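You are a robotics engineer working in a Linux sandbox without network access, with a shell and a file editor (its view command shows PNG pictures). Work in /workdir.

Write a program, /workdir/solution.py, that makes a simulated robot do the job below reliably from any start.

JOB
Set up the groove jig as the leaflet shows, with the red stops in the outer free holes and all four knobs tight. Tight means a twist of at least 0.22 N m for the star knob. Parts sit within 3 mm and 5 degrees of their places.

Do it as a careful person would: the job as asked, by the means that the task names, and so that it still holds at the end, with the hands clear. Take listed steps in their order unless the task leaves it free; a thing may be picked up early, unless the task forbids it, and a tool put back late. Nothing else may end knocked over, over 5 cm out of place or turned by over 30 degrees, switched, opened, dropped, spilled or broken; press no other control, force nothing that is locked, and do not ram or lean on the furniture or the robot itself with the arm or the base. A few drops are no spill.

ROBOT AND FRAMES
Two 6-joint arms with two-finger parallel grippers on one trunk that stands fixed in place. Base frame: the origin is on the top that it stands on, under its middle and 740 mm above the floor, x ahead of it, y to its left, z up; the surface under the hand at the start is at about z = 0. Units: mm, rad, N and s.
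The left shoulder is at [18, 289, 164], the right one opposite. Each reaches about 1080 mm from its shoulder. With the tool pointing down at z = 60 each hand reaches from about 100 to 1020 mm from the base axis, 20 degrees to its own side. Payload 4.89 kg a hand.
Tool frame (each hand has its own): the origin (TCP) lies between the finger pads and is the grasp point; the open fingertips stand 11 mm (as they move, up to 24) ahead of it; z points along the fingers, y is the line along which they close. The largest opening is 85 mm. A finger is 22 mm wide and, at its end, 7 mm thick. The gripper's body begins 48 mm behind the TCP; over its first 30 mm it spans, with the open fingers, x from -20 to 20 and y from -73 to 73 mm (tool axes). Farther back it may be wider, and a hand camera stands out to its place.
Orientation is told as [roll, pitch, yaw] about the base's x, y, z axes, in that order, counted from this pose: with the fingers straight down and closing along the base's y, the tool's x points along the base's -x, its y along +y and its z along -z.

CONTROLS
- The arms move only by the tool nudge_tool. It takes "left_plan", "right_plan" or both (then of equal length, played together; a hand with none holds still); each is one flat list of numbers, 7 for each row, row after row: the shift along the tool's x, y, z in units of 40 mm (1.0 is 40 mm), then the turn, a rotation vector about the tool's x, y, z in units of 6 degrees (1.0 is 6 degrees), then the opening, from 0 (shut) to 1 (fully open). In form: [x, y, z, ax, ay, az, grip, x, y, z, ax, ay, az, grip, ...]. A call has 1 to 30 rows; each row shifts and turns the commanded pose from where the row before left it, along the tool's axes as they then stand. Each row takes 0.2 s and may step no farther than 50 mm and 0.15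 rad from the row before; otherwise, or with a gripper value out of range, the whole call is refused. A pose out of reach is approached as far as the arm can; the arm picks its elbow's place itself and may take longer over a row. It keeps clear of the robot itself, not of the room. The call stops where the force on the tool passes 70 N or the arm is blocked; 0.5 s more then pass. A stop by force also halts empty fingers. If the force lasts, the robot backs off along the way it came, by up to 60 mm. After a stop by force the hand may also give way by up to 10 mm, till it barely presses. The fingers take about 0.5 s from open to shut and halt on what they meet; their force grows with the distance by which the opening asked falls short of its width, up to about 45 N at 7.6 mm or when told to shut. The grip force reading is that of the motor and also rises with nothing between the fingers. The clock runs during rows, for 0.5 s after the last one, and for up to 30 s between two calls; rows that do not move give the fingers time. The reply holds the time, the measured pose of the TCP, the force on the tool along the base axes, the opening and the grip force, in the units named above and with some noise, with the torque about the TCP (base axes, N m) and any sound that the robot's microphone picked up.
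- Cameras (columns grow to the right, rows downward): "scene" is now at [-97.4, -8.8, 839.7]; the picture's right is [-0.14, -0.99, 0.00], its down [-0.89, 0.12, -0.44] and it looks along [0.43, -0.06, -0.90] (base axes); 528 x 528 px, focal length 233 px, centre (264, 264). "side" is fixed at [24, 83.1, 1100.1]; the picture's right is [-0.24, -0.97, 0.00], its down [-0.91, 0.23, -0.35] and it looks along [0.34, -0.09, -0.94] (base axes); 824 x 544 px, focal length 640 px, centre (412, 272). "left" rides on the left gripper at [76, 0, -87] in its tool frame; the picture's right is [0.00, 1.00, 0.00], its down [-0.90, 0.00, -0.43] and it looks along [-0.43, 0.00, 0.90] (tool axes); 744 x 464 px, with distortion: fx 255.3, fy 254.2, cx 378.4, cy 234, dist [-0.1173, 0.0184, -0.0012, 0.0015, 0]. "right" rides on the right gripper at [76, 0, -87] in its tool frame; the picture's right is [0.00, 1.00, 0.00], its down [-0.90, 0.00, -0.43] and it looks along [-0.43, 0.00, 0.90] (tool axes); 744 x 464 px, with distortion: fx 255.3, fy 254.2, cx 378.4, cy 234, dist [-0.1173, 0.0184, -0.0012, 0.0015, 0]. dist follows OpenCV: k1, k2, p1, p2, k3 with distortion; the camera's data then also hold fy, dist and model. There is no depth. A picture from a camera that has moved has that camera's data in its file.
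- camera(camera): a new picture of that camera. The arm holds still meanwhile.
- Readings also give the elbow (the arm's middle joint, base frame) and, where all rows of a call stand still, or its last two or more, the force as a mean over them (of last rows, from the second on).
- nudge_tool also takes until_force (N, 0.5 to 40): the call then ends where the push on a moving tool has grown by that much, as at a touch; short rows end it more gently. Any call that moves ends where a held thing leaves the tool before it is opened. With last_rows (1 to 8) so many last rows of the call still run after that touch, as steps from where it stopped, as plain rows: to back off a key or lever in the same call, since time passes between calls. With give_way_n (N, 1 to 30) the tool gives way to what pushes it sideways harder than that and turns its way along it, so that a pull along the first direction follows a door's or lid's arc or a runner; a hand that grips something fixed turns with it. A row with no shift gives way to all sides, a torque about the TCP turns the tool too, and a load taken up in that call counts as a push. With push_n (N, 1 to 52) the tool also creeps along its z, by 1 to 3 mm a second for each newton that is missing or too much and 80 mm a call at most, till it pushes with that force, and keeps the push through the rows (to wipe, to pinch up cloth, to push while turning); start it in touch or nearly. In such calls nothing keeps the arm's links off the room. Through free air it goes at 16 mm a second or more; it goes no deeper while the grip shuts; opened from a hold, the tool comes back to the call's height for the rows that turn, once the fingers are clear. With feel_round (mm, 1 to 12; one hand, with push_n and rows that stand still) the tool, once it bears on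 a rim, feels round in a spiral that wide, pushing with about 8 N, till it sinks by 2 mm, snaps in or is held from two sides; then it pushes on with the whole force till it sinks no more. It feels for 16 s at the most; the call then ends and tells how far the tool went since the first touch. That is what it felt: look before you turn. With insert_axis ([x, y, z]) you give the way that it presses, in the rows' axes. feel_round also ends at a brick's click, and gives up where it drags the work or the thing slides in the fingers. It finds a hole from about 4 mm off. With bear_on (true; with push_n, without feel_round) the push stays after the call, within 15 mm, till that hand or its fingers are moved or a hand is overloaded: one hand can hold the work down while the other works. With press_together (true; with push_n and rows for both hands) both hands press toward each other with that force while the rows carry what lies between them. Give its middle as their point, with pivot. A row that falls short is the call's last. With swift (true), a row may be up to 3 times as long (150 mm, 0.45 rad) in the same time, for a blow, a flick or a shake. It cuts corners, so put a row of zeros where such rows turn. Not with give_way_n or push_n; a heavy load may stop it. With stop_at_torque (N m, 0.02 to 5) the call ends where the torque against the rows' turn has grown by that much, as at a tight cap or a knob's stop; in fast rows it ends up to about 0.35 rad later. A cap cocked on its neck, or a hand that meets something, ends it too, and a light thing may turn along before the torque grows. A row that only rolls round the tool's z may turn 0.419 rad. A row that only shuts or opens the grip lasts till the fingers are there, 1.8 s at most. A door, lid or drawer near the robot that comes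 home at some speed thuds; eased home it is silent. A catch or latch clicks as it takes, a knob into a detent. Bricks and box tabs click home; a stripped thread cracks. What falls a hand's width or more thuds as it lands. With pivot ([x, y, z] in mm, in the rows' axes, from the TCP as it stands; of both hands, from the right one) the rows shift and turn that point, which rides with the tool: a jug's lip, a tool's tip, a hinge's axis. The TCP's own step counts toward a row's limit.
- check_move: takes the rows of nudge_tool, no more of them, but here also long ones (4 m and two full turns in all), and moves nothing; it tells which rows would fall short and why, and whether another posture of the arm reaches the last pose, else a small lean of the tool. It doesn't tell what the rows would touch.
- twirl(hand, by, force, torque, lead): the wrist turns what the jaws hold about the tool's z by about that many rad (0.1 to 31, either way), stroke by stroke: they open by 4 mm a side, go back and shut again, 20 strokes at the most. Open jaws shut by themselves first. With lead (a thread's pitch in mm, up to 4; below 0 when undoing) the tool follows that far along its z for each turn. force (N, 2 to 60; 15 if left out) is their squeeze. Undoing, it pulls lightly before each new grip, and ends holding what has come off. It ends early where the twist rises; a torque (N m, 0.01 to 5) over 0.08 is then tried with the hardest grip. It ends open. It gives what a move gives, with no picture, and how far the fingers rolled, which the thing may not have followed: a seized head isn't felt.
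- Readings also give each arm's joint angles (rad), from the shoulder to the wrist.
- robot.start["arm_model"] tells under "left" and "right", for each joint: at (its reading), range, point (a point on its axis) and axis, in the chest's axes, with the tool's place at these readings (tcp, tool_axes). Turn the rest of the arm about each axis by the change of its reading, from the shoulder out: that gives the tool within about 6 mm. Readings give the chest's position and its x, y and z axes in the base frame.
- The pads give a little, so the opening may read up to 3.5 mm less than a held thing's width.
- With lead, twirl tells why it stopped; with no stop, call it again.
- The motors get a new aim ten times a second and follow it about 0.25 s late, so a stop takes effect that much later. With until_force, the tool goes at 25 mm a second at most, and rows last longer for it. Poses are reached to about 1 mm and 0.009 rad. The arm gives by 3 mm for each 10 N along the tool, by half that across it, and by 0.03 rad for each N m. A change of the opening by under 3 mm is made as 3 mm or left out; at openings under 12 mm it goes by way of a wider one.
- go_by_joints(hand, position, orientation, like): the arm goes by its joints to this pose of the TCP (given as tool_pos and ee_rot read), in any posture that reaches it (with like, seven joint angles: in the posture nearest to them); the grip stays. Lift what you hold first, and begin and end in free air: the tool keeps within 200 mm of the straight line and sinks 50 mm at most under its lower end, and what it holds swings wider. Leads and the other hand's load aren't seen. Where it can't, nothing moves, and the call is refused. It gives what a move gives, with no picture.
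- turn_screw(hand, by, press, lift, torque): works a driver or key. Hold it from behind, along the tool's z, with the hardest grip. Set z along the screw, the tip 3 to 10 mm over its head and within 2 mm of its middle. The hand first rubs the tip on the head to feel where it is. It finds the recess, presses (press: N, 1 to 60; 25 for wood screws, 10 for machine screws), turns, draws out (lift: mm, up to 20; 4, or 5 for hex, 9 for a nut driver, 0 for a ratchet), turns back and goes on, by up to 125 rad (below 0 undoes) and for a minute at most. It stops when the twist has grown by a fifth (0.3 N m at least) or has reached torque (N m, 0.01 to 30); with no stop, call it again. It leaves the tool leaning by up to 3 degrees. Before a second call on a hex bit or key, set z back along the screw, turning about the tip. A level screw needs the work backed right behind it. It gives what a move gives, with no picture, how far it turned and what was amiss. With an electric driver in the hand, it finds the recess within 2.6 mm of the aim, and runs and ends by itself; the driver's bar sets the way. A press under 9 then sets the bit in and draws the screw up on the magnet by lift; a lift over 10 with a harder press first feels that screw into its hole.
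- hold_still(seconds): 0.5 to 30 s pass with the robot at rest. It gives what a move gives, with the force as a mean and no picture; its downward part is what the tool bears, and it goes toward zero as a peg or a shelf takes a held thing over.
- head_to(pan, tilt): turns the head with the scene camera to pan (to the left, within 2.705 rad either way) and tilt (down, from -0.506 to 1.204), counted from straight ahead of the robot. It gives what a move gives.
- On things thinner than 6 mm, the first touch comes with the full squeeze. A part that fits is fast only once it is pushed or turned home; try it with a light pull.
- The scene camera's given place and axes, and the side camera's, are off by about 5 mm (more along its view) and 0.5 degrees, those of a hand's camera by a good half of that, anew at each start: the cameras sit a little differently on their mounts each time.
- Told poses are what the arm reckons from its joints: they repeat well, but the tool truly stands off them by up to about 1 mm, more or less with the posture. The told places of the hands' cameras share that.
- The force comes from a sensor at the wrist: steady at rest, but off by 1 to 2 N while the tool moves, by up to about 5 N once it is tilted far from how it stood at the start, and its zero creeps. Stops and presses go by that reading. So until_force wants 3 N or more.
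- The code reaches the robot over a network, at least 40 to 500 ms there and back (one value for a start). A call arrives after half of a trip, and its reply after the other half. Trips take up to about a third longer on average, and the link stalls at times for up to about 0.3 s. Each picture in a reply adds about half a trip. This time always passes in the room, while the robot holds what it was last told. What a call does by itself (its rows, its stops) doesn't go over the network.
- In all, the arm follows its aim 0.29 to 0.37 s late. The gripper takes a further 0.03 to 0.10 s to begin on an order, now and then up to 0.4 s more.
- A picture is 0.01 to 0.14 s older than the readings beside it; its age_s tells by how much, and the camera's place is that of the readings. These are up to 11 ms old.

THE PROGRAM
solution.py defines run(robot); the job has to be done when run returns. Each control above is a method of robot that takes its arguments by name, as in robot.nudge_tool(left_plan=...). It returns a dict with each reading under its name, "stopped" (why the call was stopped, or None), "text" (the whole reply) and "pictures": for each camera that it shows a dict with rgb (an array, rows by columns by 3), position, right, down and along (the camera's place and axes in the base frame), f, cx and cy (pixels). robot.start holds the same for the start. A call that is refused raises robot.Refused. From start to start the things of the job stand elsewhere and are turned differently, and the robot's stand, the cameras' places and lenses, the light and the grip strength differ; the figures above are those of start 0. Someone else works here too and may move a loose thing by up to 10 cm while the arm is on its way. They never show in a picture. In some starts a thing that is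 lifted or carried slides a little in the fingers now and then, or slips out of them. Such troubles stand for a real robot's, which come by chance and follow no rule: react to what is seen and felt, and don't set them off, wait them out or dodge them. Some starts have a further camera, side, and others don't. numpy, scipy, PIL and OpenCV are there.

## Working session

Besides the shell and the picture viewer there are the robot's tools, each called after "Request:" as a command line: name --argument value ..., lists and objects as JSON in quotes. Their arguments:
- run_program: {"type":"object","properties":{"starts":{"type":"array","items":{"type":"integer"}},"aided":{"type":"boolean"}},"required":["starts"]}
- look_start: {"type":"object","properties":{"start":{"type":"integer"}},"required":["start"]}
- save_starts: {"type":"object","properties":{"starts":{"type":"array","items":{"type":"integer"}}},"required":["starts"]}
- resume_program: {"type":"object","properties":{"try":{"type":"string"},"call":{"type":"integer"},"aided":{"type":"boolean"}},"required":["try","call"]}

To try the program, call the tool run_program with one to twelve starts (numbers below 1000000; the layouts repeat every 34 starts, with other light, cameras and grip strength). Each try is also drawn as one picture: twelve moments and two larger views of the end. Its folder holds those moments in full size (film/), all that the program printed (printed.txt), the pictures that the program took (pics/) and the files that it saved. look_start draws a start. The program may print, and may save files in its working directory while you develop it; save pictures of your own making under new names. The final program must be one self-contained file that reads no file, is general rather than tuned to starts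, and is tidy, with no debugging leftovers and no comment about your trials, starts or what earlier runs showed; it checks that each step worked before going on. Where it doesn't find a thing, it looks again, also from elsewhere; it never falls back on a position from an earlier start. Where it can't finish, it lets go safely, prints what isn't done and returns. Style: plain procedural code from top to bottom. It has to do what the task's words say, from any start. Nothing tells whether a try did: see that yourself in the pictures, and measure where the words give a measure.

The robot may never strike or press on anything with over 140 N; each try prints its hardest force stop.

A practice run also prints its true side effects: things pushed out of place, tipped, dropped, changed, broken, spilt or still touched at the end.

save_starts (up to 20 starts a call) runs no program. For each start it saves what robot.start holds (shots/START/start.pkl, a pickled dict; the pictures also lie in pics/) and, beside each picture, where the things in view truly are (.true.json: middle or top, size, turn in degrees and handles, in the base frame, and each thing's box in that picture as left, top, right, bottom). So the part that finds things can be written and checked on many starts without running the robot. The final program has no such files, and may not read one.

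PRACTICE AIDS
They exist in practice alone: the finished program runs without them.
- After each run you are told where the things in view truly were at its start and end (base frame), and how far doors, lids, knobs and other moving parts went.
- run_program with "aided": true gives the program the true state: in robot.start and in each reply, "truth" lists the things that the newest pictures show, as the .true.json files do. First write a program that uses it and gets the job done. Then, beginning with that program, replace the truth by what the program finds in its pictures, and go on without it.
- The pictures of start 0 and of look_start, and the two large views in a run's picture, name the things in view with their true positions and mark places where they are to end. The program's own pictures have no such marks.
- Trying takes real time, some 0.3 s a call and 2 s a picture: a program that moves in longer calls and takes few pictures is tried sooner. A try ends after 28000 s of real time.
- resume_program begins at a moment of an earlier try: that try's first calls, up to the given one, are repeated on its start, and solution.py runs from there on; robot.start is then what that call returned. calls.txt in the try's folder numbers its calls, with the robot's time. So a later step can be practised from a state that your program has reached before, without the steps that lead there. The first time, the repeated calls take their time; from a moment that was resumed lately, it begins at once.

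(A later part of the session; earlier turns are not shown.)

```bash
cd /workdir && cat src/c_move* src/d_cam*
```

```text
# ---------------------------------------------------------------- moving

def measured_pose(hand):
    pose = shift(*state.reply[hand + "_tool_pos"])
    pose[:3, :3] = Rotation.from_euler("xyz", state.reply[hand + "_ee_rot"]).as_matrix()
    return pose @ turn(y=np.pi)


def measured_opening(hand):
    return float(np.clip(state.reply[hand + "_opening"], 0, MAX_OPENING))


def straight(start, end, step=40.0, angle=0.12):
    """Poses on the straight way from start (left out) to end."""
    spin = Rotation.from_matrix(start[:3, :3].T @ end[:3, :3]).as_rotvec()
    count = int(np.ceil(max(distance(start, end) / step, np.linalg.norm(spin) / angle, 1)))
    share = np.arange(1, count + 1)[:, None] / count
    poses = np.tile(np.eye(4), (count, 1, 1))
    poses[:, :3, :3] = start[:3, :3] @ Rotation.from_rotvec(share * spin).as_matrix()
    poses[:, :3, 3] = start[:3, 3] + share * (end[:3, 3] - start[:3, 3])
    return poses


def rows_for(hand, poses):
    rows, before = [], state.aim[hand]
    for pose in poses:
        step = inverse(before) @ pose
        spin = Rotation.from_matrix(step[:3, :3]).as_rotvec()
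        rows += [*step[:3, 3] / 40, *spin / np.radians(6), state.grip[hand] / MAX_OPENING]
        before = pose
    return [float(value) for value in rows]


def follow(hand, poses, **options):
    """Run the tool through the poses. Returns why it was stopped, or None."""
    for first in range(0, len(poses), 30):
        batch = poses[first:first + 30]
        state.reply = state.robot.nudge_tool(**{hand + "_plan": rows_for(hand, batch)}, **options)
        reached = measured_pose(hand)
        if state.reply["stopped"] or distance(reached, batch[-1]) > 15:
            state.aim[hand] = reached
            return state.reply["stopped"] or "fell short"
        state.aim[hand] = batch[-1]
    return None


def retrack(hand):
    """In free air the commanded pose is the measured one, but for the arm's small play."""
    reached = measured_pose(hand)
    if distance(reached, state.aim[hand]) > 1.0:
        state.aim[hand] = shift(*(reached[:3, 3] - state.aim[hand][:3, 3])) @ state.aim[hand]
    if angle_between(reached, state.aim[hand]) > 0.009:
        state.aim[hand] = state.aim[hand].copy()
        state.aim[hand][:3, :3] = reached[:3, :3]


def move_straight(hand, pose, step=25.0, **options):
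    return follow(hand, straight(state.aim[hand], pose, step, step / 250), **options)


def set_grip(hand, opening):
    state.grip[hand] = float(np.clip(opening, 0, MAX_OPENING))
    follow(hand, [state.aim[hand]] * 2)
    return measured_opening(hand)


def sweep(hand, start, end):
    """Poses from start (left out) to end, turning the wrist the way that its joint allows."""
    ends = np.array([start, end])
    rolls = wrist_roll(hand, ends)
    count = int(max(distance(start, end) / 36, (abs(rolls[1] - rolls[0]) + np.linalg.norm(
        end[:3, 2] - start[:3, 2])) / 0.12)) + 1
    while True:
        poses = pose_with_roll(hand, chain(start[:3, 3], end[:3, 3], count + 1),
                               unit(chain(start[:3, 2], end[:3, 2], count + 1)),
                               np.linspace(*rolls, count + 1))
        spins = Rotation.from_matrix(np.swapaxes(poses[:-1, :3, :3], 1, 2) @ poses[1:, :3, :3])
        if spins.magnitude().max() < 0.135 or count > 90:
            return poses[1:]
        count += 1 + count // 6


def riding_spheres(hand):
    spheres = gripper_spheres(max(measured_opening(hand), state.grip[hand]))
    held = state.held[hand]
    return spheres if held is None else np.vstack([spheres, load_spheres(held.kind, held.in_hand)])


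def free_way(hand, poses, start, goal, margin=14.0):
    """Whether the poses are clear; near its ends a way may be as tight as they are."""
    ends = np.array([start, goal])
    away = np.linalg.norm(poses[:, None, :3, 3] - ends[:, :3, 3], axis=-1)
    spheres, boxes = riding_spheres(hand), room_boxes() + bench_boxes()
    if offered := state.held[other(hand)]:
        boxes.append(part_box(offered.kind, measured_pose(other(hand)) @ offered.in_hand))
    if state.held[hand] is not None:
        load = load_spheres(state.held[hand].kind, state.held[hand].in_hand)
        centres, radii, _ = arm_spheres(hand, poses)
        if (point_gaps(centres, apply(poses, load[:, :3])) - radii[:, None] - load[:, 3]).min() < 8:
            return False
    poses = np.concatenate([ends, poses])
    gap, slack = arm_room(hand, poses, measured_pose(other(hand))[None])
    room = tool_room(poses, spheres, boxes)
    return min(gap[1], room[1]) > 0 and all(
        (gaps[2:] >= np.minimum(wanted, (gaps[:2] - 2 + 0.1 * away).min(1))).all()
        for gaps, wanted in ((gap, 10), (slack, 0), (room, margin)))


def candidate_ways(hand, start, goal):
    """Lists of poses to pass through: first the plain ways, then random detours."""
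    def raised(pose, height, backwards=0.0):
        return shift(z=max(height - pose[2, 3], 0)) @ pose @ shift(z=-backwards)

    yield []
    for height in (130, 170, 230, 300, 370):
        yield [raised(start, height), raised(goal, height)]
    for _ in range(300):
        height = state.random.uniform(120, 380)
        heading = SIDE[hand] * state.random.uniform(-0.6, 1.3)
        place = state.shoulder[hand] * [1, 1, 0] + height * UP + state.random.uniform(290, 480) * np.array(
            [np.cos(heading), np.sin(heading), 0])
        roll = np.clip(wrist_roll(hand, np.array([start, goal])) @ state.random.dirichlet([0.5, 0.5])
                       + state.random.normal(0, 0.4), -MAX_ROLL, MAX_ROLL)
        ends = [raised(pose, state.random.uniform(0, height), state.random.uniform(0, 60)) for pose in (start, goal)]
        yield [ends[0], pose_with_roll(hand, place, -UP, np.array(roll)), ends[1]]


def short_rows(hand, poses):
    """Which of the poses the controller says that it would not reach."""
    try:
        reply = state.robot.check_move(**{hand + "_plan": rows_for(hand, poses)})
    except state.robot.Refused:
        return list(range(len(poses)))
    rows = reply["text"].partition("fall short:")[2].partition("(")[0]
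    return [int(word) - 1 for word in rows.replace(",", " ").split() if word.isdigit()]


def thinned(poses, count):
    return poses[::-1][::len(poses) // count + 1][::-1]


def can_reach(hand, tool):
    """Whether the controller lets the hand go down to this pose from above it."""
    above = shift(z=PICK_RISE) @ tool
    outside = above @ shift(z=-80)
    poses = np.concatenate([thinned(sweep(hand, state.aim[hand], outside), 22), straight(outside, above),
                            straight(above, tool, 20)])
    return max(short_rows(hand, poses), default=0) < len(poses) - 4


def plan_way(hand, goal):
    start, refusals = state.aim[hand], 0
    for stops in candidate_ways(hand, start, goal):
        corners = [start] + stops + [goal]
        legs = [sweep(hand, a, b) for a, b in zip(corners, corners[1:])
                if b is goal or distance(a, b) > 1 or angle_between(a, b) > 0.01]
        poses = np.concatenate(legs)
        if max(map(len, legs)) < 90 and free_way(hand, poses, start, goal):
            if not short_rows(hand, thinned(poses, 30)):
                return poses
            refusals += 1
            if refusals > 5:
                break
    return None


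def rest_poses(hand):
    """Poses in which the arm waits, clear of the jig."""
    spots = ((380, 470, 300), (380, 330, 300), (360, 330, 520), (480, 330, 560), (300, 620, 300), (330, 440, 480))
    poses = np.array([tool_pose((x, -SIDE[hand] * y, z), yaw) for yaw in (0, -SIDE[hand] * 0.8) for x, y, z in spots])
    return poses[at_ease(hand, poses)]


def make_room(hand, busy):
    """Take this arm out of the way of the other one, which is to pass through those poses."""
    gap = arms_gaps(other(hand), busy, state.aim[hand][None]).min()
    if gap > 50 or state.held[hand] is not None:
        return
    rests = rest_poses(hand)
    gaps = arms_gaps(other(hand), busy, rests)
    merit = np.minimum(gaps.min(1), 100) + 3 * np.minimum(gaps[:, 0], 10)
    for index in np.argsort(-merit, kind="stable")[:3]:
        if distance(rests[index], state.aim[hand]) < 10 or go_to(hand, rests[index]):
            return


def go_to(hand, goal):
    retrack(hand)
    poses = plan_way(hand, goal)
    if poses is None or (why := follow(hand, poses)):
        log('  NO WAY', hand, goal[:3, 3].round(), poses is not None and why)
        return False
    retrack(hand)
    if distance(state.aim[hand], goal) > 2 or angle_between(state.aim[hand], goal) > 0.015:
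        move_straight(hand, goal)
        retrack(hand)
    return distance(state.aim[hand], goal) < 4 and angle_between(state.aim[hand], goal) < 0.04


def travel(hand, goal):
    """Go to the goal through free air. Returns whether the tool got there."""
    make_room(other(hand), sweep(hand, state.aim[hand], goal)[::-3])
    return go_to(hand, goal)


# ---------------------------------------------------------------- pictures

def pixel_rays(picture, pixels):
    matrix = np.array([[picture["f"], 0, picture["cx"]], [0, picture["fy"], picture["cy"]], [0, 0, 1]])
    flat = cv2.undistortPointsIter(np.asarray(pixels, float).reshape(-1, 1, 2), matrix,
                                   np.asarray(picture["dist"], float), None, None, (3, 40, 1e-8))[:, 0]
    return unit(np.c_[flat, np.ones(len(flat))])


def camera_pose(view):
    return view.told @ state.mount[view.hand]


def project(view, points, camera=None):
    """Column, row and distance of each point in the picture."""
    picture = view.picture
    local = apply(inverse(camera_pose(view) if camera is None else camera), points)
    depth = np.maximum(local[..., 2], 1e-3)
    x, y = np.clip(local[..., 0] / depth, -4, 4), np.clip(local[..., 1] / depth, -4, 4)
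    k1, k2, p1, p2 = picture["dist"][:4]
    r2 = x * x + y * y
    scale = 1 + r2 * (k1 + k2 * r2)
    return np.stack([(x * scale + 2 * p1 * x * y + p2 * (r2 + 2 * x * x)) * picture["f"] + picture["cx"],
                     (y * scale + p1 * (r2 + 2 * y * y) + 2 * p2 * x * y) * picture["fy"] + picture["cy"],
                     np.linalg.norm(local, axis=-1)], -1)


def sphere_depth(origin, rays, centres, radii):
    """Distance along each ray to the first sphere that it meets."""
    offsets = centres - origin
    keep = np.linalg.norm(offsets, axis=1) > radii
    along = rays @ offsets[keep].T
    inside = radii[keep] ** 2 - dot(offsets, offsets)[keep] + along ** 2
    return np.where((inside > 0) & (along > 0), along - np.sqrt(np.abs(inside)), np.inf).min(1)


def box_depth(origin, rays, boxes):
    """Distance along each ray to the first box that it meets."""
    depth = np.full(len(rays), np.inf)
    for pose, half in boxes:
        start, way = apply(inverse(pose), origin), rays @ pose[:3, :3] + 1e-9
        faces = np.sort([(-half - start) / way, (half - start) / way], axis=0)
        enter, leave = faces[0].max(1), faces[1].min(1)
        depth = np.where((enter < leave) & (enter > 0), np.minimum(depth, enter), depth)
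    return depth


def make_view(hand, picture):
    """A picture with its camera's pose and a coarse map of where the robot blocks the view."""
    told = shift(*picture["position"])
    told[:3, :3] = Rotation.from_matrix(np.c_[picture["right"], picture["down"], picture["along"]]).as_matrix()
    view = SimpleNamespace(hand=hand, picture=picture, told=told, tool=measured_pose(hand), likeness={})
    height, width = picture["rgb"].shape[:2]
    grid = np.mgrid[2:height:4, 2:width:4][::-1].transpose(1, 2, 0)
    view.rays = pixel_rays(picture, grid)
    camera = camera_pose(view)
    own, own_radii = body_spheres(hand, view.tool)
    rest, rest_radii = body_spheres(other(hand), measured_pose(other(hand)))
    own_radii = own_radii + np.where(own_radii > 40, 10, 1.5)
    centres, radii = np.vstack([own, rest]), np.r_[own_radii, rest_radii + 12]
    view.depth = np.array([sphere_depth(camera[:3, 3], row @ camera[:3, :3].T, centres, radii)
                           for row in view.rays.reshape(*grid.shape[:2], 3)])
    view.smooth = cv2.GaussianBlur(picture["rgb"].astype(np.float32), (0, 0), 0.6)
    view.log = np.log(view.smooth + 6)
    view.bench = bench_colour(view)
    return view


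def take_view(hand):
    return make_view(hand, state.robot.camera(camera=hand)["pictures"][hand])


def in_sight(view, spots):
    """Whether projected points lie in the picture with no part of the robot before them."""
    height, width = view.log.shape[:2]
    u, v = spots[..., 0], spots[..., 1]
    inside = (u > 2) & (u < width - 3) & (v > 2) & (v < height - 3)
    row, column = np.clip(v / 4, 0, view.depth.shape[0] - 1), np.clip(u / 4, 0, view.depth.shape[1] - 1)
    return inside & (view.depth[row.astype(int), column.astype(int)] > spots[..., 2])


def viewing_poses(hand, target, height):
    """Tool poses from which the hand's camera sees the target well, the best first."""
    poses, costs = [], []
    for yaw, lean, slant in product(np.arange(-np.pi, np.pi, np.pi / 6), (0, -0.3, 0.3, 0.6), (0.2, 0.45)):
        pose = tool_pose((0, 0, 0), yaw, lean)
        sight = pose[:3, :3] @ [-np.sin(slant), 0, np.cos(slant)]
        pose[:3, 3] = target - sight * height / -sight[2] - pose[:3, :3] @ CAMERA_AT
        poses.append(pose)
        costs.append(0.5 * abs(lean) + 2 * np.arccos(-sight[2]) ** 2 + 0.2 * slant)
    poses = np.array(poses)
    costs += 0.1 * np.abs(wrist_roll(hand, poses) - wrist_roll(hand, state.aim[hand]))
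    clear = at_ease(hand, poses, rest_poses(other(hand))) & (
        tool_room(poses, riding_spheres(hand), room_boxes() + bench_boxes()) > 15)
    centres, radii, _ = arm_spheres(hand, poses)
    around = target + 0.2 * height * np.array([(0, 0, 0), (1, 0, 0), (-1, 0, 0), (0, 1, 0), (0, -1, 0)])
    for index in np.flatnonzero(clear):
        eye = apply(poses[index], CAMERA_AT)
        rays, reach = unit(around - eye), np.linalg.norm(around - eye, axis=1)
        depth = np.minimum(sphere_depth(eye, rays, centres[index, 2:], radii[2:]), box_depth(eye, rays, room_boxes()))
        costs[index] += (depth < reach - 10) @ [3, 0.3, 0.3, 0.3, 0.3]
    return [poses[index] for index in np.argsort(costs) if clear[index]]


def go_over(hand, target, height):
    """Bring the hand's camera about that far above the target. Returns whether it got there."""
    return any(travel(hand, pose) for pose in viewing_poses(hand, np.asarray(target, float), height)[:4])


def two_views(hand):
    """A picture from a little to the side, where there is room, and one from here: together they give depth."""
    here, views = state.aim[hand], []
    for x, y in ((0, 60), (0, -60), (-50, 0), (50, 0)):
        poses = straight(here, shift(z=15) @ here @ shift(x, y), 25)
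        room = tool_room(poses, riding_spheres(hand), room_boxes() + bench_boxes())
        if min(room.min(), arm_room(hand, poses)[0].min()) > 10 and not short_rows(hand, poses):
            follow(hand, poses)
            views.append(take_view(hand))
            move_straight(hand, here)
            break
    return views + [take_view(hand)]


def plan_map(view, frame, low, high, cell):
    """The picture laid onto the x-y plane of a frame: log colours, what is in sight, and the points."""
    x, y = np.meshgrid(np.arange(low[0], high[0], cell), np.arange(low[1], high[1], cell), indexing="ij")
    points = apply(frame, np.stack([x, y, 0 * x], -1))
    spots = project(view, points)
    maps = spots.astype(np.float32)
    return cv2.remap(view.log, maps[..., 0], maps[..., 1], cv2.INTER_LINEAR), in_sight(view, spots), points


def bench_colour(view):
    """The bench is grey and fills most of the picture: it gives the colour cast and the exposure."""
    colours, seen, points = plan_map(view, np.eye(4), (60, -700), (700, 650), 6)
    eye = camera_pose(view)[:3, 3]
    colours = colours[seen & (np.linalg.norm(points - eye, axis=-1) < 2.2 * eye[2] + 100)]
    tint = colours - colours[:, 1:2]
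    grey = (np.abs(tint[:, 0]) < 0.25) & (np.abs(tint[:, 2]) < 0.3)
    for reach in (0.15, 0.08):
        grey = np.abs(tint - np.median(tint[grey], axis=0)).max(1) < reach
    return np.median(colours[grey], axis=0)
```

```bash
cd /workdir && cat src/e_fit* src/f_find*
```

```text
# ---------------------------------------------------------------- fitting shapes to pictures

def circle(radius, count, lobes=0.0):
    angle = np.arange(count) * 2 * np.pi / count
    return (radius + lobes * np.cos(6 * angle))[:, None] * np.c_[np.cos(angle), np.sin(angle)]


def rectangle(length, width):
    corners = np.array([(1, -1), (1, 1), (-1, 1), (-1, -1), (1, -1)]) * (length / 2, width / 2)
    return np.vstack([chain(a, b, int(max(np.linalg.norm(b - a) / 9, 6)) + 1)[:-1]
                      for a, b in zip(corners, corners[1:])])


def solid(outline, levels, centre=(0, 0)):
    """A closed mesh: the outline at each (scale, height), with a cap at both ends."""
    levels = [(0, levels[0][1]), *levels, (0, levels[-1][1])]
    return np.array([np.c_[outline * scale + centre, np.full(len(outline), float(z))] for scale, z in levels])


def make_shape(meshes, rings=()):
    """The edges and faces of the meshes. A ring (x, y, z, radius, up) is a round mark on a face."""
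    edges, faces = [], []
    for mesh in meshes:
        beside = np.roll(mesh, -1, 1)
        normal = unit(np.cross(beside[1:] - mesh[:-1], mesh[1:] - beside[:-1]))
        faces.append(np.stack([(mesh[1:] + mesh[:-1] + beside[1:] + beside[:-1]) / 4, normal], -2).reshape(-1, 2, 3))
        for start, end, one, two in ((mesh[1:-1], beside[1:-1], normal[:-1], normal[1:]),
                                     (mesh[1:-2], mesh[2:-1], normal[1:-1], np.roll(normal, 1, 1)[1:-1])):
            edges.append(np.stack([(start + end) / 2, unit(end - start), one, two], -2)[dot(one, two) < 0.9999])
    for x, y, z, radius, up in rings:
        out = np.c_[circle(1, 16), np.zeros(16)]
        edges.append(np.stack([(x, y, z) + radius * out, np.cross(UP, out), up * UP + 0 * out, up * UP + 0 * out], 1))
    edges, faces = np.concatenate(edges), np.concatenate(faces)
    return SimpleNamespace(meshes=meshes, points=edges[:, 0], tangents=edges[:, 1], normals=edges[:, 2:],
                           faces=faces[:, 0], face_normals=faces[:, 1])


def make_shapes():
    def block(length, width, height):
        return solid(rectangle(length, width), [(1, 0), (1, height / 2), (1, height)])

    def holes(kind):
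        return [(x, 0, z, HOLE_RADIUS, up) for x in HOLES[kind] for z, up in ((0, -1), (SIZE[kind][2], 1))]

    shapes = {kind: make_shape([block(*SIZE[kind])], holes(kind)) for kind in ("batten", "front", "rail")}
    shapes["plate"] = make_shape([block(*SIZE["plate"])], [(x, y, SIZE["plate"][2], HOLE_RADIUS, 1) for x, y in PIN_HOLES])
    shapes["leaflet"] = make_shape([block(*SIZE["leaflet"])])
    shapes["stop"] = make_shape([block(*SIZE["stop"])] + [
        solid(circle(3.5, 12), [(1, -PEG_LENGTH), (1, -5), (1, -0.5)], (x, 0)) for x in (-PEG_PITCH, PEG_PITCH)])
    shapes["pin"] = make_shape([solid(circle(1, 24), PIN_PROFILE)])
    shapes["knob"] = make_shape([solid(circle(15.0, 48, 2.5), [(1, KNOB_HUB), (1, 24)]),
                                 solid(circle(KNOB_HUB_RADIUS, 24), [(1, 0), (1, KNOB_HUB / 2), (1, KNOB_HUB)])])
    return shapes


def inside(mesh, points):
    centre, heights = mesh[0, 0, :2], mesh[1:-1, 0, 2]
    rims = mesh[1:-1, :, :2] - centre
    offsets = points[..., :2] - centre
    radius = np.interp(np.arctan2(offsets[..., 1], offsets[..., 0]), np.arctan2(rims[0, :, 1], rims[0, :, 0]),
                       np.linalg.norm(rims[0], axis=1), period=2 * np.pi)
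    scale = np.interp(points[..., 2], heights, np.linalg.norm(rims[:, 0], axis=1) / np.linalg.norm(rims[0, 0]), 0, 0)
    return np.linalg.norm(offsets, axis=-1) < radius * scale - 0.3


def unhidden(view, kind, pose, points, screens):
    """Which points of a part neither the part itself, the robot nor the screening boxes hide."""
    eye = camera_pose(view)[:3, 3]
    world = apply(pose, points)
    spots = project(view, world)
    seen = in_sight(view, spots) & (box_depth(eye, unit(world - eye), screens) > spots[:, 2] - 3)
    if kind in ("pin", "knob", "stop"):
        way = points[:, None] + np.arange(2, 40, 3)[:, None] * unit(apply(inverse(pose), eye) - points)[:, None]
        for mesh in state.shapes[kind].meshes:
            seen &= ~inside(mesh, way).any(1)
    return seen


def seen_edges(view, kind, pose, screens):
    """The part's edge points that the picture should show, and the edges' directions there."""
    shape = state.shapes[kind]
    facing = dot(shape.normals, unit(apply(inverse(pose), camera_pose(view)[:3, 3]) - shape.points)[:, None])
    most, least, bend = facing.max(1), facing.min(1), dot(shape.normals[:, 0], shape.normals[:, 1])
    outline = (least <= 0) & (most > np.where(bend < 0.3, 0.2, 0))
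    crease = (least > 0.2) & ((bend < 0.3) | (bend > 0.9999)) & ((bend > 0.3) | (kind not in ("plate", "knob", "pin")))
    chosen = np.flatnonzero(outline | crease)
    chosen = chosen[unhidden(view, kind, pose, shape.points[chosen], screens)]
    return shape.points[chosen], shape.tangents[chosen]


def sample(image, spots):
    spots = spots.astype(np.float32)
    return cv2.remap(image, spots[..., 0], spots[..., 1], cv2.INTER_LINEAR, borderMode=cv2.BORDER_REPLICATE)


def find_edges(view, kind, pose, points, tangents, reach):
    """For each point the nearest clear edge with the part's hue beside it: its pixel, normal and strength."""
    spots = project(view, apply(pose, points))[:, :2]
    along = unit(project(view, apply(pose, points + 0.5 * tangents))[:, :2] - spots + 1e-9)
    across = along[:, ::-1] * (1, -1)
    steps = np.arange(-reach - 2, reach + 2.1, 0.5)
    profile = np.mean([sample(view.smooth, (spots + side * along)[:, None] + steps[:, None] * across[:, None])
                       for side in (-1, 0, 1)], 0)
    change = profile[:, 4:] - profile[:, :-4]
    slope = np.linalg.norm(change, axis=2)
    contrast = np.linalg.norm(change / (profile[:, 4:] + profile[:, :-4] + 30), axis=2) * 2
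    steps = steps[2:-2]
    hue = np.max([sample(likeness(view, kind), spots[:, None] + (steps[1:-1, None] + side) * across[:, None])[..., 1]
                  for side in (-2, 2)], 0)
    steel = points[:, 2:] < PIN_SHAFT * (kind == "pin") - 0.05
    peak = ((slope[:, 1:-1] >= slope[:, 2:]) & (slope[:, 1:-1] > slope[:, :-2])) * np.minimum(0.2 + 2 * hue + steel, 1)
    merit = peak * np.sqrt(np.minimum(contrast[:, 1:-1], 0.6)) * np.exp(-0.7 * (steps[1:-1] / reach) ** 2)
    rows, best = np.arange(len(points)), merit.argmax(1) + 1
    before, at, after = (slope[rows, best + k] for k in (-1, 0, 1))
    offset = steps[best] + np.clip(0.25 * (after - before) / np.maximum(2 * at - before - after, 1e-6), -0.5, 0.5)
    strength = np.clip((contrast[rows, best] - 0.06) / 0.14, 0, 1) * peak[rows, best - 1]
    return spots + offset[:, None] * across, across, strength


def nudged(pose, change):
    return pose @ shift(*change[:3]) @ turn(*change[3:6])


def fit_edges(views, kind, place, spread, reaches, screens=()):
    """Find the values for which place(values, view), the part's pose, lays its edges on the pictures'.

    spread tells how far each value is likely to be from zero. Returns the values, the share of
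    the expected edge points that were found, and their number.
    """
    spread = np.array(spread, float)
    values, share, count = np.zeros(len(spread)), 0.0, 0
    for reach in reaches:
        matches = []
        for view in views:
            pose = place(values, view)
            points, tangents = seen_edges(view, kind, pose, screens)
            if len(points) > 3:
                matches.append((view, points, *find_edges(view, kind, pose, points, tangents, reach)))
        if not matches:
            return values, 0.0, 0
        strength = np.concatenate([match[4] for match in matches])

        def misses(trial):
            return np.concatenate([dot(project(view, apply(place(trial, view), points))[:, :2] - found, across)
                                   for view, points, found, across, _ in matches])

        miss = misses(values)
        slopes = np.array([misses(values + 0.01 * step) - miss for step in np.diag(spread)]).T / 0.01
        step = np.zeros(len(spread))
        for tolerance in np.geomspace(reach, max(reach / 6, 0.5), 6):
            weighted = slopes.T * (strength / (1 + ((miss + slopes @ step) / tolerance) ** 2) ** 2 / 4)
            step = -np.linalg.solve(weighted @ slopes + np.eye(len(spread)), weighted @ miss + values / spread)
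        values = values + step * spread
        found = strength * (np.abs(miss + slopes @ step) < 1.0)
        share, count = found.mean(), int(found.sum())
    return values, share, count


# ---------------------------------------------------------------- finding things

def ramp(value, low, high):
    return np.clip((value - low) / (high - low), 0, 1)


def likeness(view, kind):
    """Per pixel: how much it looks like the kind, how much its hue alone does, and its tone."""
    if kind not in view.likeness:
        view.likeness = {kind: np.dstack(rate_colour(view.log - view.bench, kind)).astype(np.float32)}
    return view.likeness[kind]


def rate_colour(colour, kind):
    light, red, blue = colour[..., 1], colour[..., 0] - colour[..., 1], colour[..., 2] - colour[..., 1]
    if kind in ("front", "leaflet", "knob"):
        red, blue = cv2.blur(red, (3, 3)), cv2.blur(blue, (3, 3))
        hue = ramp(np.abs(red - blue), 0.42, 0.3) * ramp(np.abs(red + 0.8 * blue), 0.16, 0.09)
        tone = -light if kind == "knob" else light
        return hue * ramp(tone - 0.2 * (kind == "knob"), -0.1, 0.2), hue, tone
    if kind == "plate":
        hue = ramp(red + 0.8 * blue, 0.04, 0.1) * ramp(red, 0.65, 0.5) * ramp(light, 0.1, -0.2)
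    elif kind == "batten":
        hue = ramp(red - blue, 0.24, 0.36) * ramp(blue, -0.7, -0.55) * ramp(red + blue, 0.13, 0.05)
    elif kind == "rail":
        hue = ramp(blue - red, 0.3, 0.7)
    elif kind == "stop":
        hue = ramp(red + 0.5 * blue, 0.35, 0.55)
    else:
        hue = ramp(-blue - red, 0.2, 0.45)
    return hue, hue, 0 * hue


def probes(kind):
    """Points round the part at its top and bottom: a little inside it, and a little outside."""
    length, width, height = SIZE[kind]
    if kind in ("pin", "knob"):
        rims = [circle(radius, 12) for radius in ((4, 13) if kind == "pin" else (9, 21))]
    else:
        share = np.array([(x, y) for x in np.linspace(-1, 1, 8) for y in (-1, 1)]
                         + [(x, y) for x in (-1, 1) for y in np.linspace(-1, 1, 4)])
        outward = np.where(np.arange(24)[:, None] < 16, (0, 1), (1, 0)) * np.sign(share)
        inner = share * (length / 2 - 4, width / 2 - 4)
        rims = [inner, inner + 9 * outward]
    low = PIN_SHAFT if kind == "pin" else 0
    inset = min(3, height / 2)
    levels = ((low + inset, height - inset), (low - 3, height + 3))
    return np.array([[np.c_[rim, np.full(len(rim), z)] for z in pair] for rim, pair in zip(rims, levels)])


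def screened(view, screens):
    """The view with these boxes blocking it as well."""
    camera = camera_pose(view)
    depth = box_depth(camera[:3, 3], view.rays @ camera[:3, :3].T, screens).reshape(view.depth.shape)
    return SimpleNamespace(**{**vars(view), "depth": np.minimum(view.depth, depth + 3)})


def colour_match(views, images, kind, poses):
    """For each pose: the evidence that the part is there, and how well what is seen of it agrees."""
    points = probes(kind)
    world = apply(poses, points.reshape(-1, 3))
    agreed, total = 0.0, 0.0
    for view, image in zip(views, images):
        spots = project(view, world)
        seen = in_sight(view, spots).reshape(len(poses), 4, -1).all(1)
        values = sample(image, spots).reshape(len(poses), *points.shape[:3], 3)
        inner, outer = values[:, 0].mean(1), values[:, 1]
        contrast = np.interp(inner[:, None, :, 2] - outer[..., 2], (0.08, 0.28, 1.0), (0, 0.85, 1.1))
        differs = np.maximum(1 - outer[..., 1], contrast).max(1)
        weight = np.minimum(330 / spots[:, 0, 2], 1.3) ** 2
        agreed = agreed + weight * (seen * inner[..., 0] * differs).mean(1)
        total = total + weight * seen.mean(1)
    return agreed - 0.4 * total, agreed / (total + 0.1)


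def changes(values):
    """Poses from rows of three shifts and a rotation vector."""
    poses = np.tile(np.eye(4), (len(values), 1, 1))
    poses[:, :3, :3], poses[:, :3, 3] = Rotation.from_rotvec(values[:, 3:]).as_matrix(), values[:, :3]
    return poses


def improve(views, images, kind, poses, vary, rounds=6, keep=60):
    """Keep the poses that match best and try ever smaller changes to them. Returns them, the best first."""
    scores = colour_match(views, images, kind, poses)[0]
    for scale in np.geomspace(1.2, 0.15, rounds):
        best = np.argsort(-scores)[:keep]
        trials = vary(np.repeat(poses[best], 8, 0), scale)
        poses = np.concatenate([poses[best], trials])
        scores = np.r_[scores[best], colour_match(views, images, kind, trials)[0]]
    return poses[np.argsort(-scores)[:keep]]


def moved_about(kind, poses, values):
    """The poses shifted and turned about the part's middle, by values in the base's axes."""
    centres = middle(kind, poses)
    steps = changes(values)
    steps[:, :3, 3] += centres - (steps[:, :3, :3] @ centres[..., None])[..., 0]
    return steps @ poses


def varied(kind, propped=False):
    """A way to vary poses on the bench at random; for a part propped on something also in height and tilt."""
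    length = max(SIZE[kind])

    def vary(poses, scale):
        values = state.random.normal(size=(len(poses), 6)) * (5, 5, 5 * propped, 0, 0, 20 / length) * scale
        along = poses[:, :3, 2 if kind == "pin" else 0]
        slide, roll, pitch = state.random.normal(size=(3, len(poses), 1)) * scale
        values[:, :2] += along[:, :2] * slide * length / 15
        values[:, 3:] += propped * (along * roll * 0.15 + np.cross(UP, along) * pitch * 10 / length)
        return moved_about(kind, poses, values)
    return vary


def resting_poses(kind):
    """The ways in which the part can lie on a level top at z = 0, the usual one first."""
    length, width, height = SIZE[kind]
    if kind == "pin":
        return [np.eye(4), shift(z=width / 2) @ turn(y=np.pi / 2)]
    poses = [np.eye(4), shift(z=width / 2) @ turn(x=np.pi / 2), shift(z=height) @ turn(x=np.pi)]
    if kind == "stop":
        return poses + [shift(z=PEG_LENGTH)]
    if kind == "knob":
        return poses + [shift(z=KNOB_HUB_RADIUS * np.sin(KNOB_KEEL)) @ turn(x=KNOB_KEEL)]
    return poses[:2] if kind == "batten" else poses[:1]


def support_height(points):
    """Height of the bench, the plate, the holder or a fitted part under each point."""
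    height = np.zeros(points.shape[:-1])
    for pose, half in support_boxes():
        over = (np.abs(apply(inverse(pose), points))[..., :2] < half[:2]).all(-1)
        height = np.where(over, np.maximum(height, pose[2, 3] + half[2]), height)
    return height


def on_bench(points):
    local = apply(inverse(state.plate), points)
    return ((local[..., :2] > (BENCH_FRONT, SIDE_WALL)) & (local[..., :2] < (BACK_WALL, BENCH_LEFT))).all(-1)


def seed_poses(views, images, kind, near, reach, count=2400):
    """Random resting poses that put the part on pixels which look like it."""
    poses = []
    for view, image in zip(views, images):
        camera = camera_pose(view)
        rays = view.rays @ camera[:3, :3].T
        rays = rays / np.maximum(-rays[:, 2:], 0.1)
        points = camera[:3, 3] + rays * (camera[2, 3] - 20)
        like = image[2::4, 2::4, 0]
        chance = (np.maximum(like - cv2.blur(like, (15, 15)), 0) ** 2).ravel() * (
            (view.depth.ravel() > np.linalg.norm(points - camera[:3, 3], axis=1) - 60) & (rays[:, 2] < -0.99)
            & (np.linalg.norm(points[:, :2] - near[:2], axis=1) < reach) & on_bench(points))
        if chance.sum() < 0.1:
            continue
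        picks = state.random.choice(len(rays), count // len(views), p=chance / chance.sum())
        rests = np.array(resting_poses(kind))
        rests = rests[state.random.integers(-len(rests), len(rests), len(picks)).clip(0)]
        values = np.zeros((len(picks), 6))
        values[:, 5] = state.random.uniform(-np.pi, np.pi, len(picks))
        rests = changes(values) @ rests
        spot = np.zeros((len(picks), 1, 3)) + (0, 0, 44 if kind == "pin" else SIZE[kind][2] / 2)
        spot[:, 0, 0] = state.random.uniform(-0.35, 0.35, len(picks)) * SIZE[kind][0] * (kind in HOLES)
        spot = apply(rests, spot)[:, 0]
        floor = support_height(camera[:3, 3] + rays[picks] * (camera[2, 3] - spot[:, 2:] - state.random.uniform(
            0, 45, (len(picks), 1))))
        rests[:, :3, 3] += camera[:3, 3] + rays[picks] * (camera[2, 3] - spot[:, 2] - floor)[:, None] - spot
        poses.append(rests)
    return np.concatenate(poses) if poses else None


def fit_pose(views, kind, pose, spread, reaches=(6, 4, 2.5, 2.5), screens=()):
    """Fit the part's edges, moving it in the base's axes. Returns the pose, share and count."""
    def place(values, _=None):
        return moved_about(kind, pose[None], values[None])[0]

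    values, share, count = fit_edges(views, kind, place, np.maximum(spread, 1e-6), reaches, screens)
    return place(values), share, count


def look_alikes(kind, pose):
    """Poses that its colour alone can't tell from this one."""
    def about(centre, turns):
        return [pose @ shift(z=centre) @ spin @ shift(z=-centre) for spin in turns]

    if kind in HOLES:
        level = np.pi / 2 * np.round(np.arctan2(*pose[2, 1:3]) / (np.pi / 2)) - np.arctan2(*pose[2, 1:3])
        rolls = (0,) if abs(level) < 0.01 else (level, 0, 0.25, -0.25)
        return about(SIZE[kind][2] / 2, [turn(x=roll + k * np.pi / 2) for roll in rolls
                                         for k in range(4 if kind == "stop" else 1)])
    if kind == "knob":
        centre = middle(kind, pose)
        poses = [turn(z=yaw) @ rest for rest in resting_poses(kind)
                 for yaw in (np.arange(4) * np.pi / 12 if abs(rest[2, 2]) > 0.9 else np.arange(14) * np.pi / 7)]
        return [shift(*(centre - middle(kind, guess))[:2], max(centre[2] - 14, support_height(centre))) @ guess
                for guess in poses]
    if kind == "pin" and abs(pose[2, 2]) < 0.7:
        head = shift(*apply(pose, (0, 0, 43)))
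        return [head @ turn(z=end + aside) @ inverse(head) @ pose
                for end in (0, np.pi) for aside in np.linspace(-0.3, 0.3, 5)]
    return [pose]


def screens_for(thing=None):
    """The boxes that may hide a part, or would be mistaken for it."""
    return room_boxes() + [part_box("plate", state.plate), part_box("holder", holder_pose())] + [
        thing_box(known.kind, known.pose) for known in state.loose + state.fitted if known is not thing]


def rested(kind, pose):
    """The pose laid flat on what is under it, where it nearly lies so; else None."""
    centre = middle(kind, pose)
    for rest in resting_poses(kind):
        for spin in ([0] if kind in HOLES else np.arange(24) * np.pi / 12):
            for flip in (0, np.pi):
                guess = rest @ turn(z=spin + flip)
                between = pose[:3, :3] @ guess[:3, :3].T
                flat = turn(z=yaw_of(between)) @ guess
                flat = shift(*(centre - middle(kind, flat))[:2], support_height(centre)) @ flat
                if between[2, 2] > np.cos(0.06 if kind in HOLES else 0.14) and distance(flat, pose) < 4.5:
                    return flat
    return None


def settle(views, kind, pose, screens):
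    """Fit a part that lies about there. Returns its pose, its edge share and count."""
    length = max(SIZE[kind])
    tip = 0.03 if rested(kind, pose) is not None else 0.08
    free = (4, 4, 4, tip, tip, 12 / length) if kind in HOLES else (4, 4, len(views), tip, tip, 0.2)
    fits = [fit_pose(views, kind, guess, free, screens=screens) for guess in look_alikes(kind, pose)]
    loose = fit_pose(views, kind, max(fits, key=lambda fit: fit[1])[0], free, (4, 2.5, 2.5), screens)
    flat = rested(kind, loose[0])
    if flat is None:
        return loose
    flat = fit_pose(views, kind, flat, (2, 2, 0.3, 0, 0, 5 / length), (3, 2.5), screens)
    return flat if flat[1] > loose[1] - 0.12 else loose


def detect(views, kind, near=np.zeros(3), reach=2000.0, thing=None):
    """The best find of a part of this kind, leaving out those that are known (but for thing)."""
    screens = screens_for(thing)
    twins = [thing_box(kind, known.pose, 5) for known in state.loose + state.fitted
             if known.kind == kind and known is not thing]
    blocked = [screened(view, screens + twins) for view in views]
    images = [likeness(view, kind) for view in views]
    best = None
    for attempt in range(4):
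        poses = seed_poses(blocked, images, kind, near, reach)
        if poses is None:
            break
        propped = attempt % 2 and kind != "knob"
        poses = improve(blocked, images, kind, poses, varied(kind, propped), 20 if propped else 6)
        evidence, agreement = colour_match(blocked, images, kind, poses[:1])
        if evidence[0] < 0.1 or agreement[0] < 0.55:
            continue
        pose, share, count = settle(views, kind, poses[0], screens)
        agreement = colour_match(blocked, images, kind, pose[None])[1][0]
        if count >= 20 and agreement > 0.55 and share > (LEAST_SHARE[kind] if best is None else best.share):
            best = Thing(kind, pose, share)
            if share > 0.78:
                break
    return best


def missing(kind):
    known = state.loose + state.fitted + [held for held in state.held.values() if held]
    return NEEDED[kind] - sum(thing.kind == kind for thing in known)


def refresh(views):
    """Forget the loose parts that are no longer where they were, and add those newly seen."""
    for thing in list(state.loose):
        blocked = [screened(view, screens_for(thing)) for view in views]
        images = [likeness(view, thing.kind) for view in views]
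        evidence, agreement = colour_match(blocked, images, thing.kind, thing.pose[None])
        if evidence[0] < -0.05 and agreement[0] < 0.25:
            state.loose.remove(thing)
    for kind in NEEDED:
        while missing(kind) > 0 and (thing := detect(views, kind)):
            state.loose.append(thing)
```

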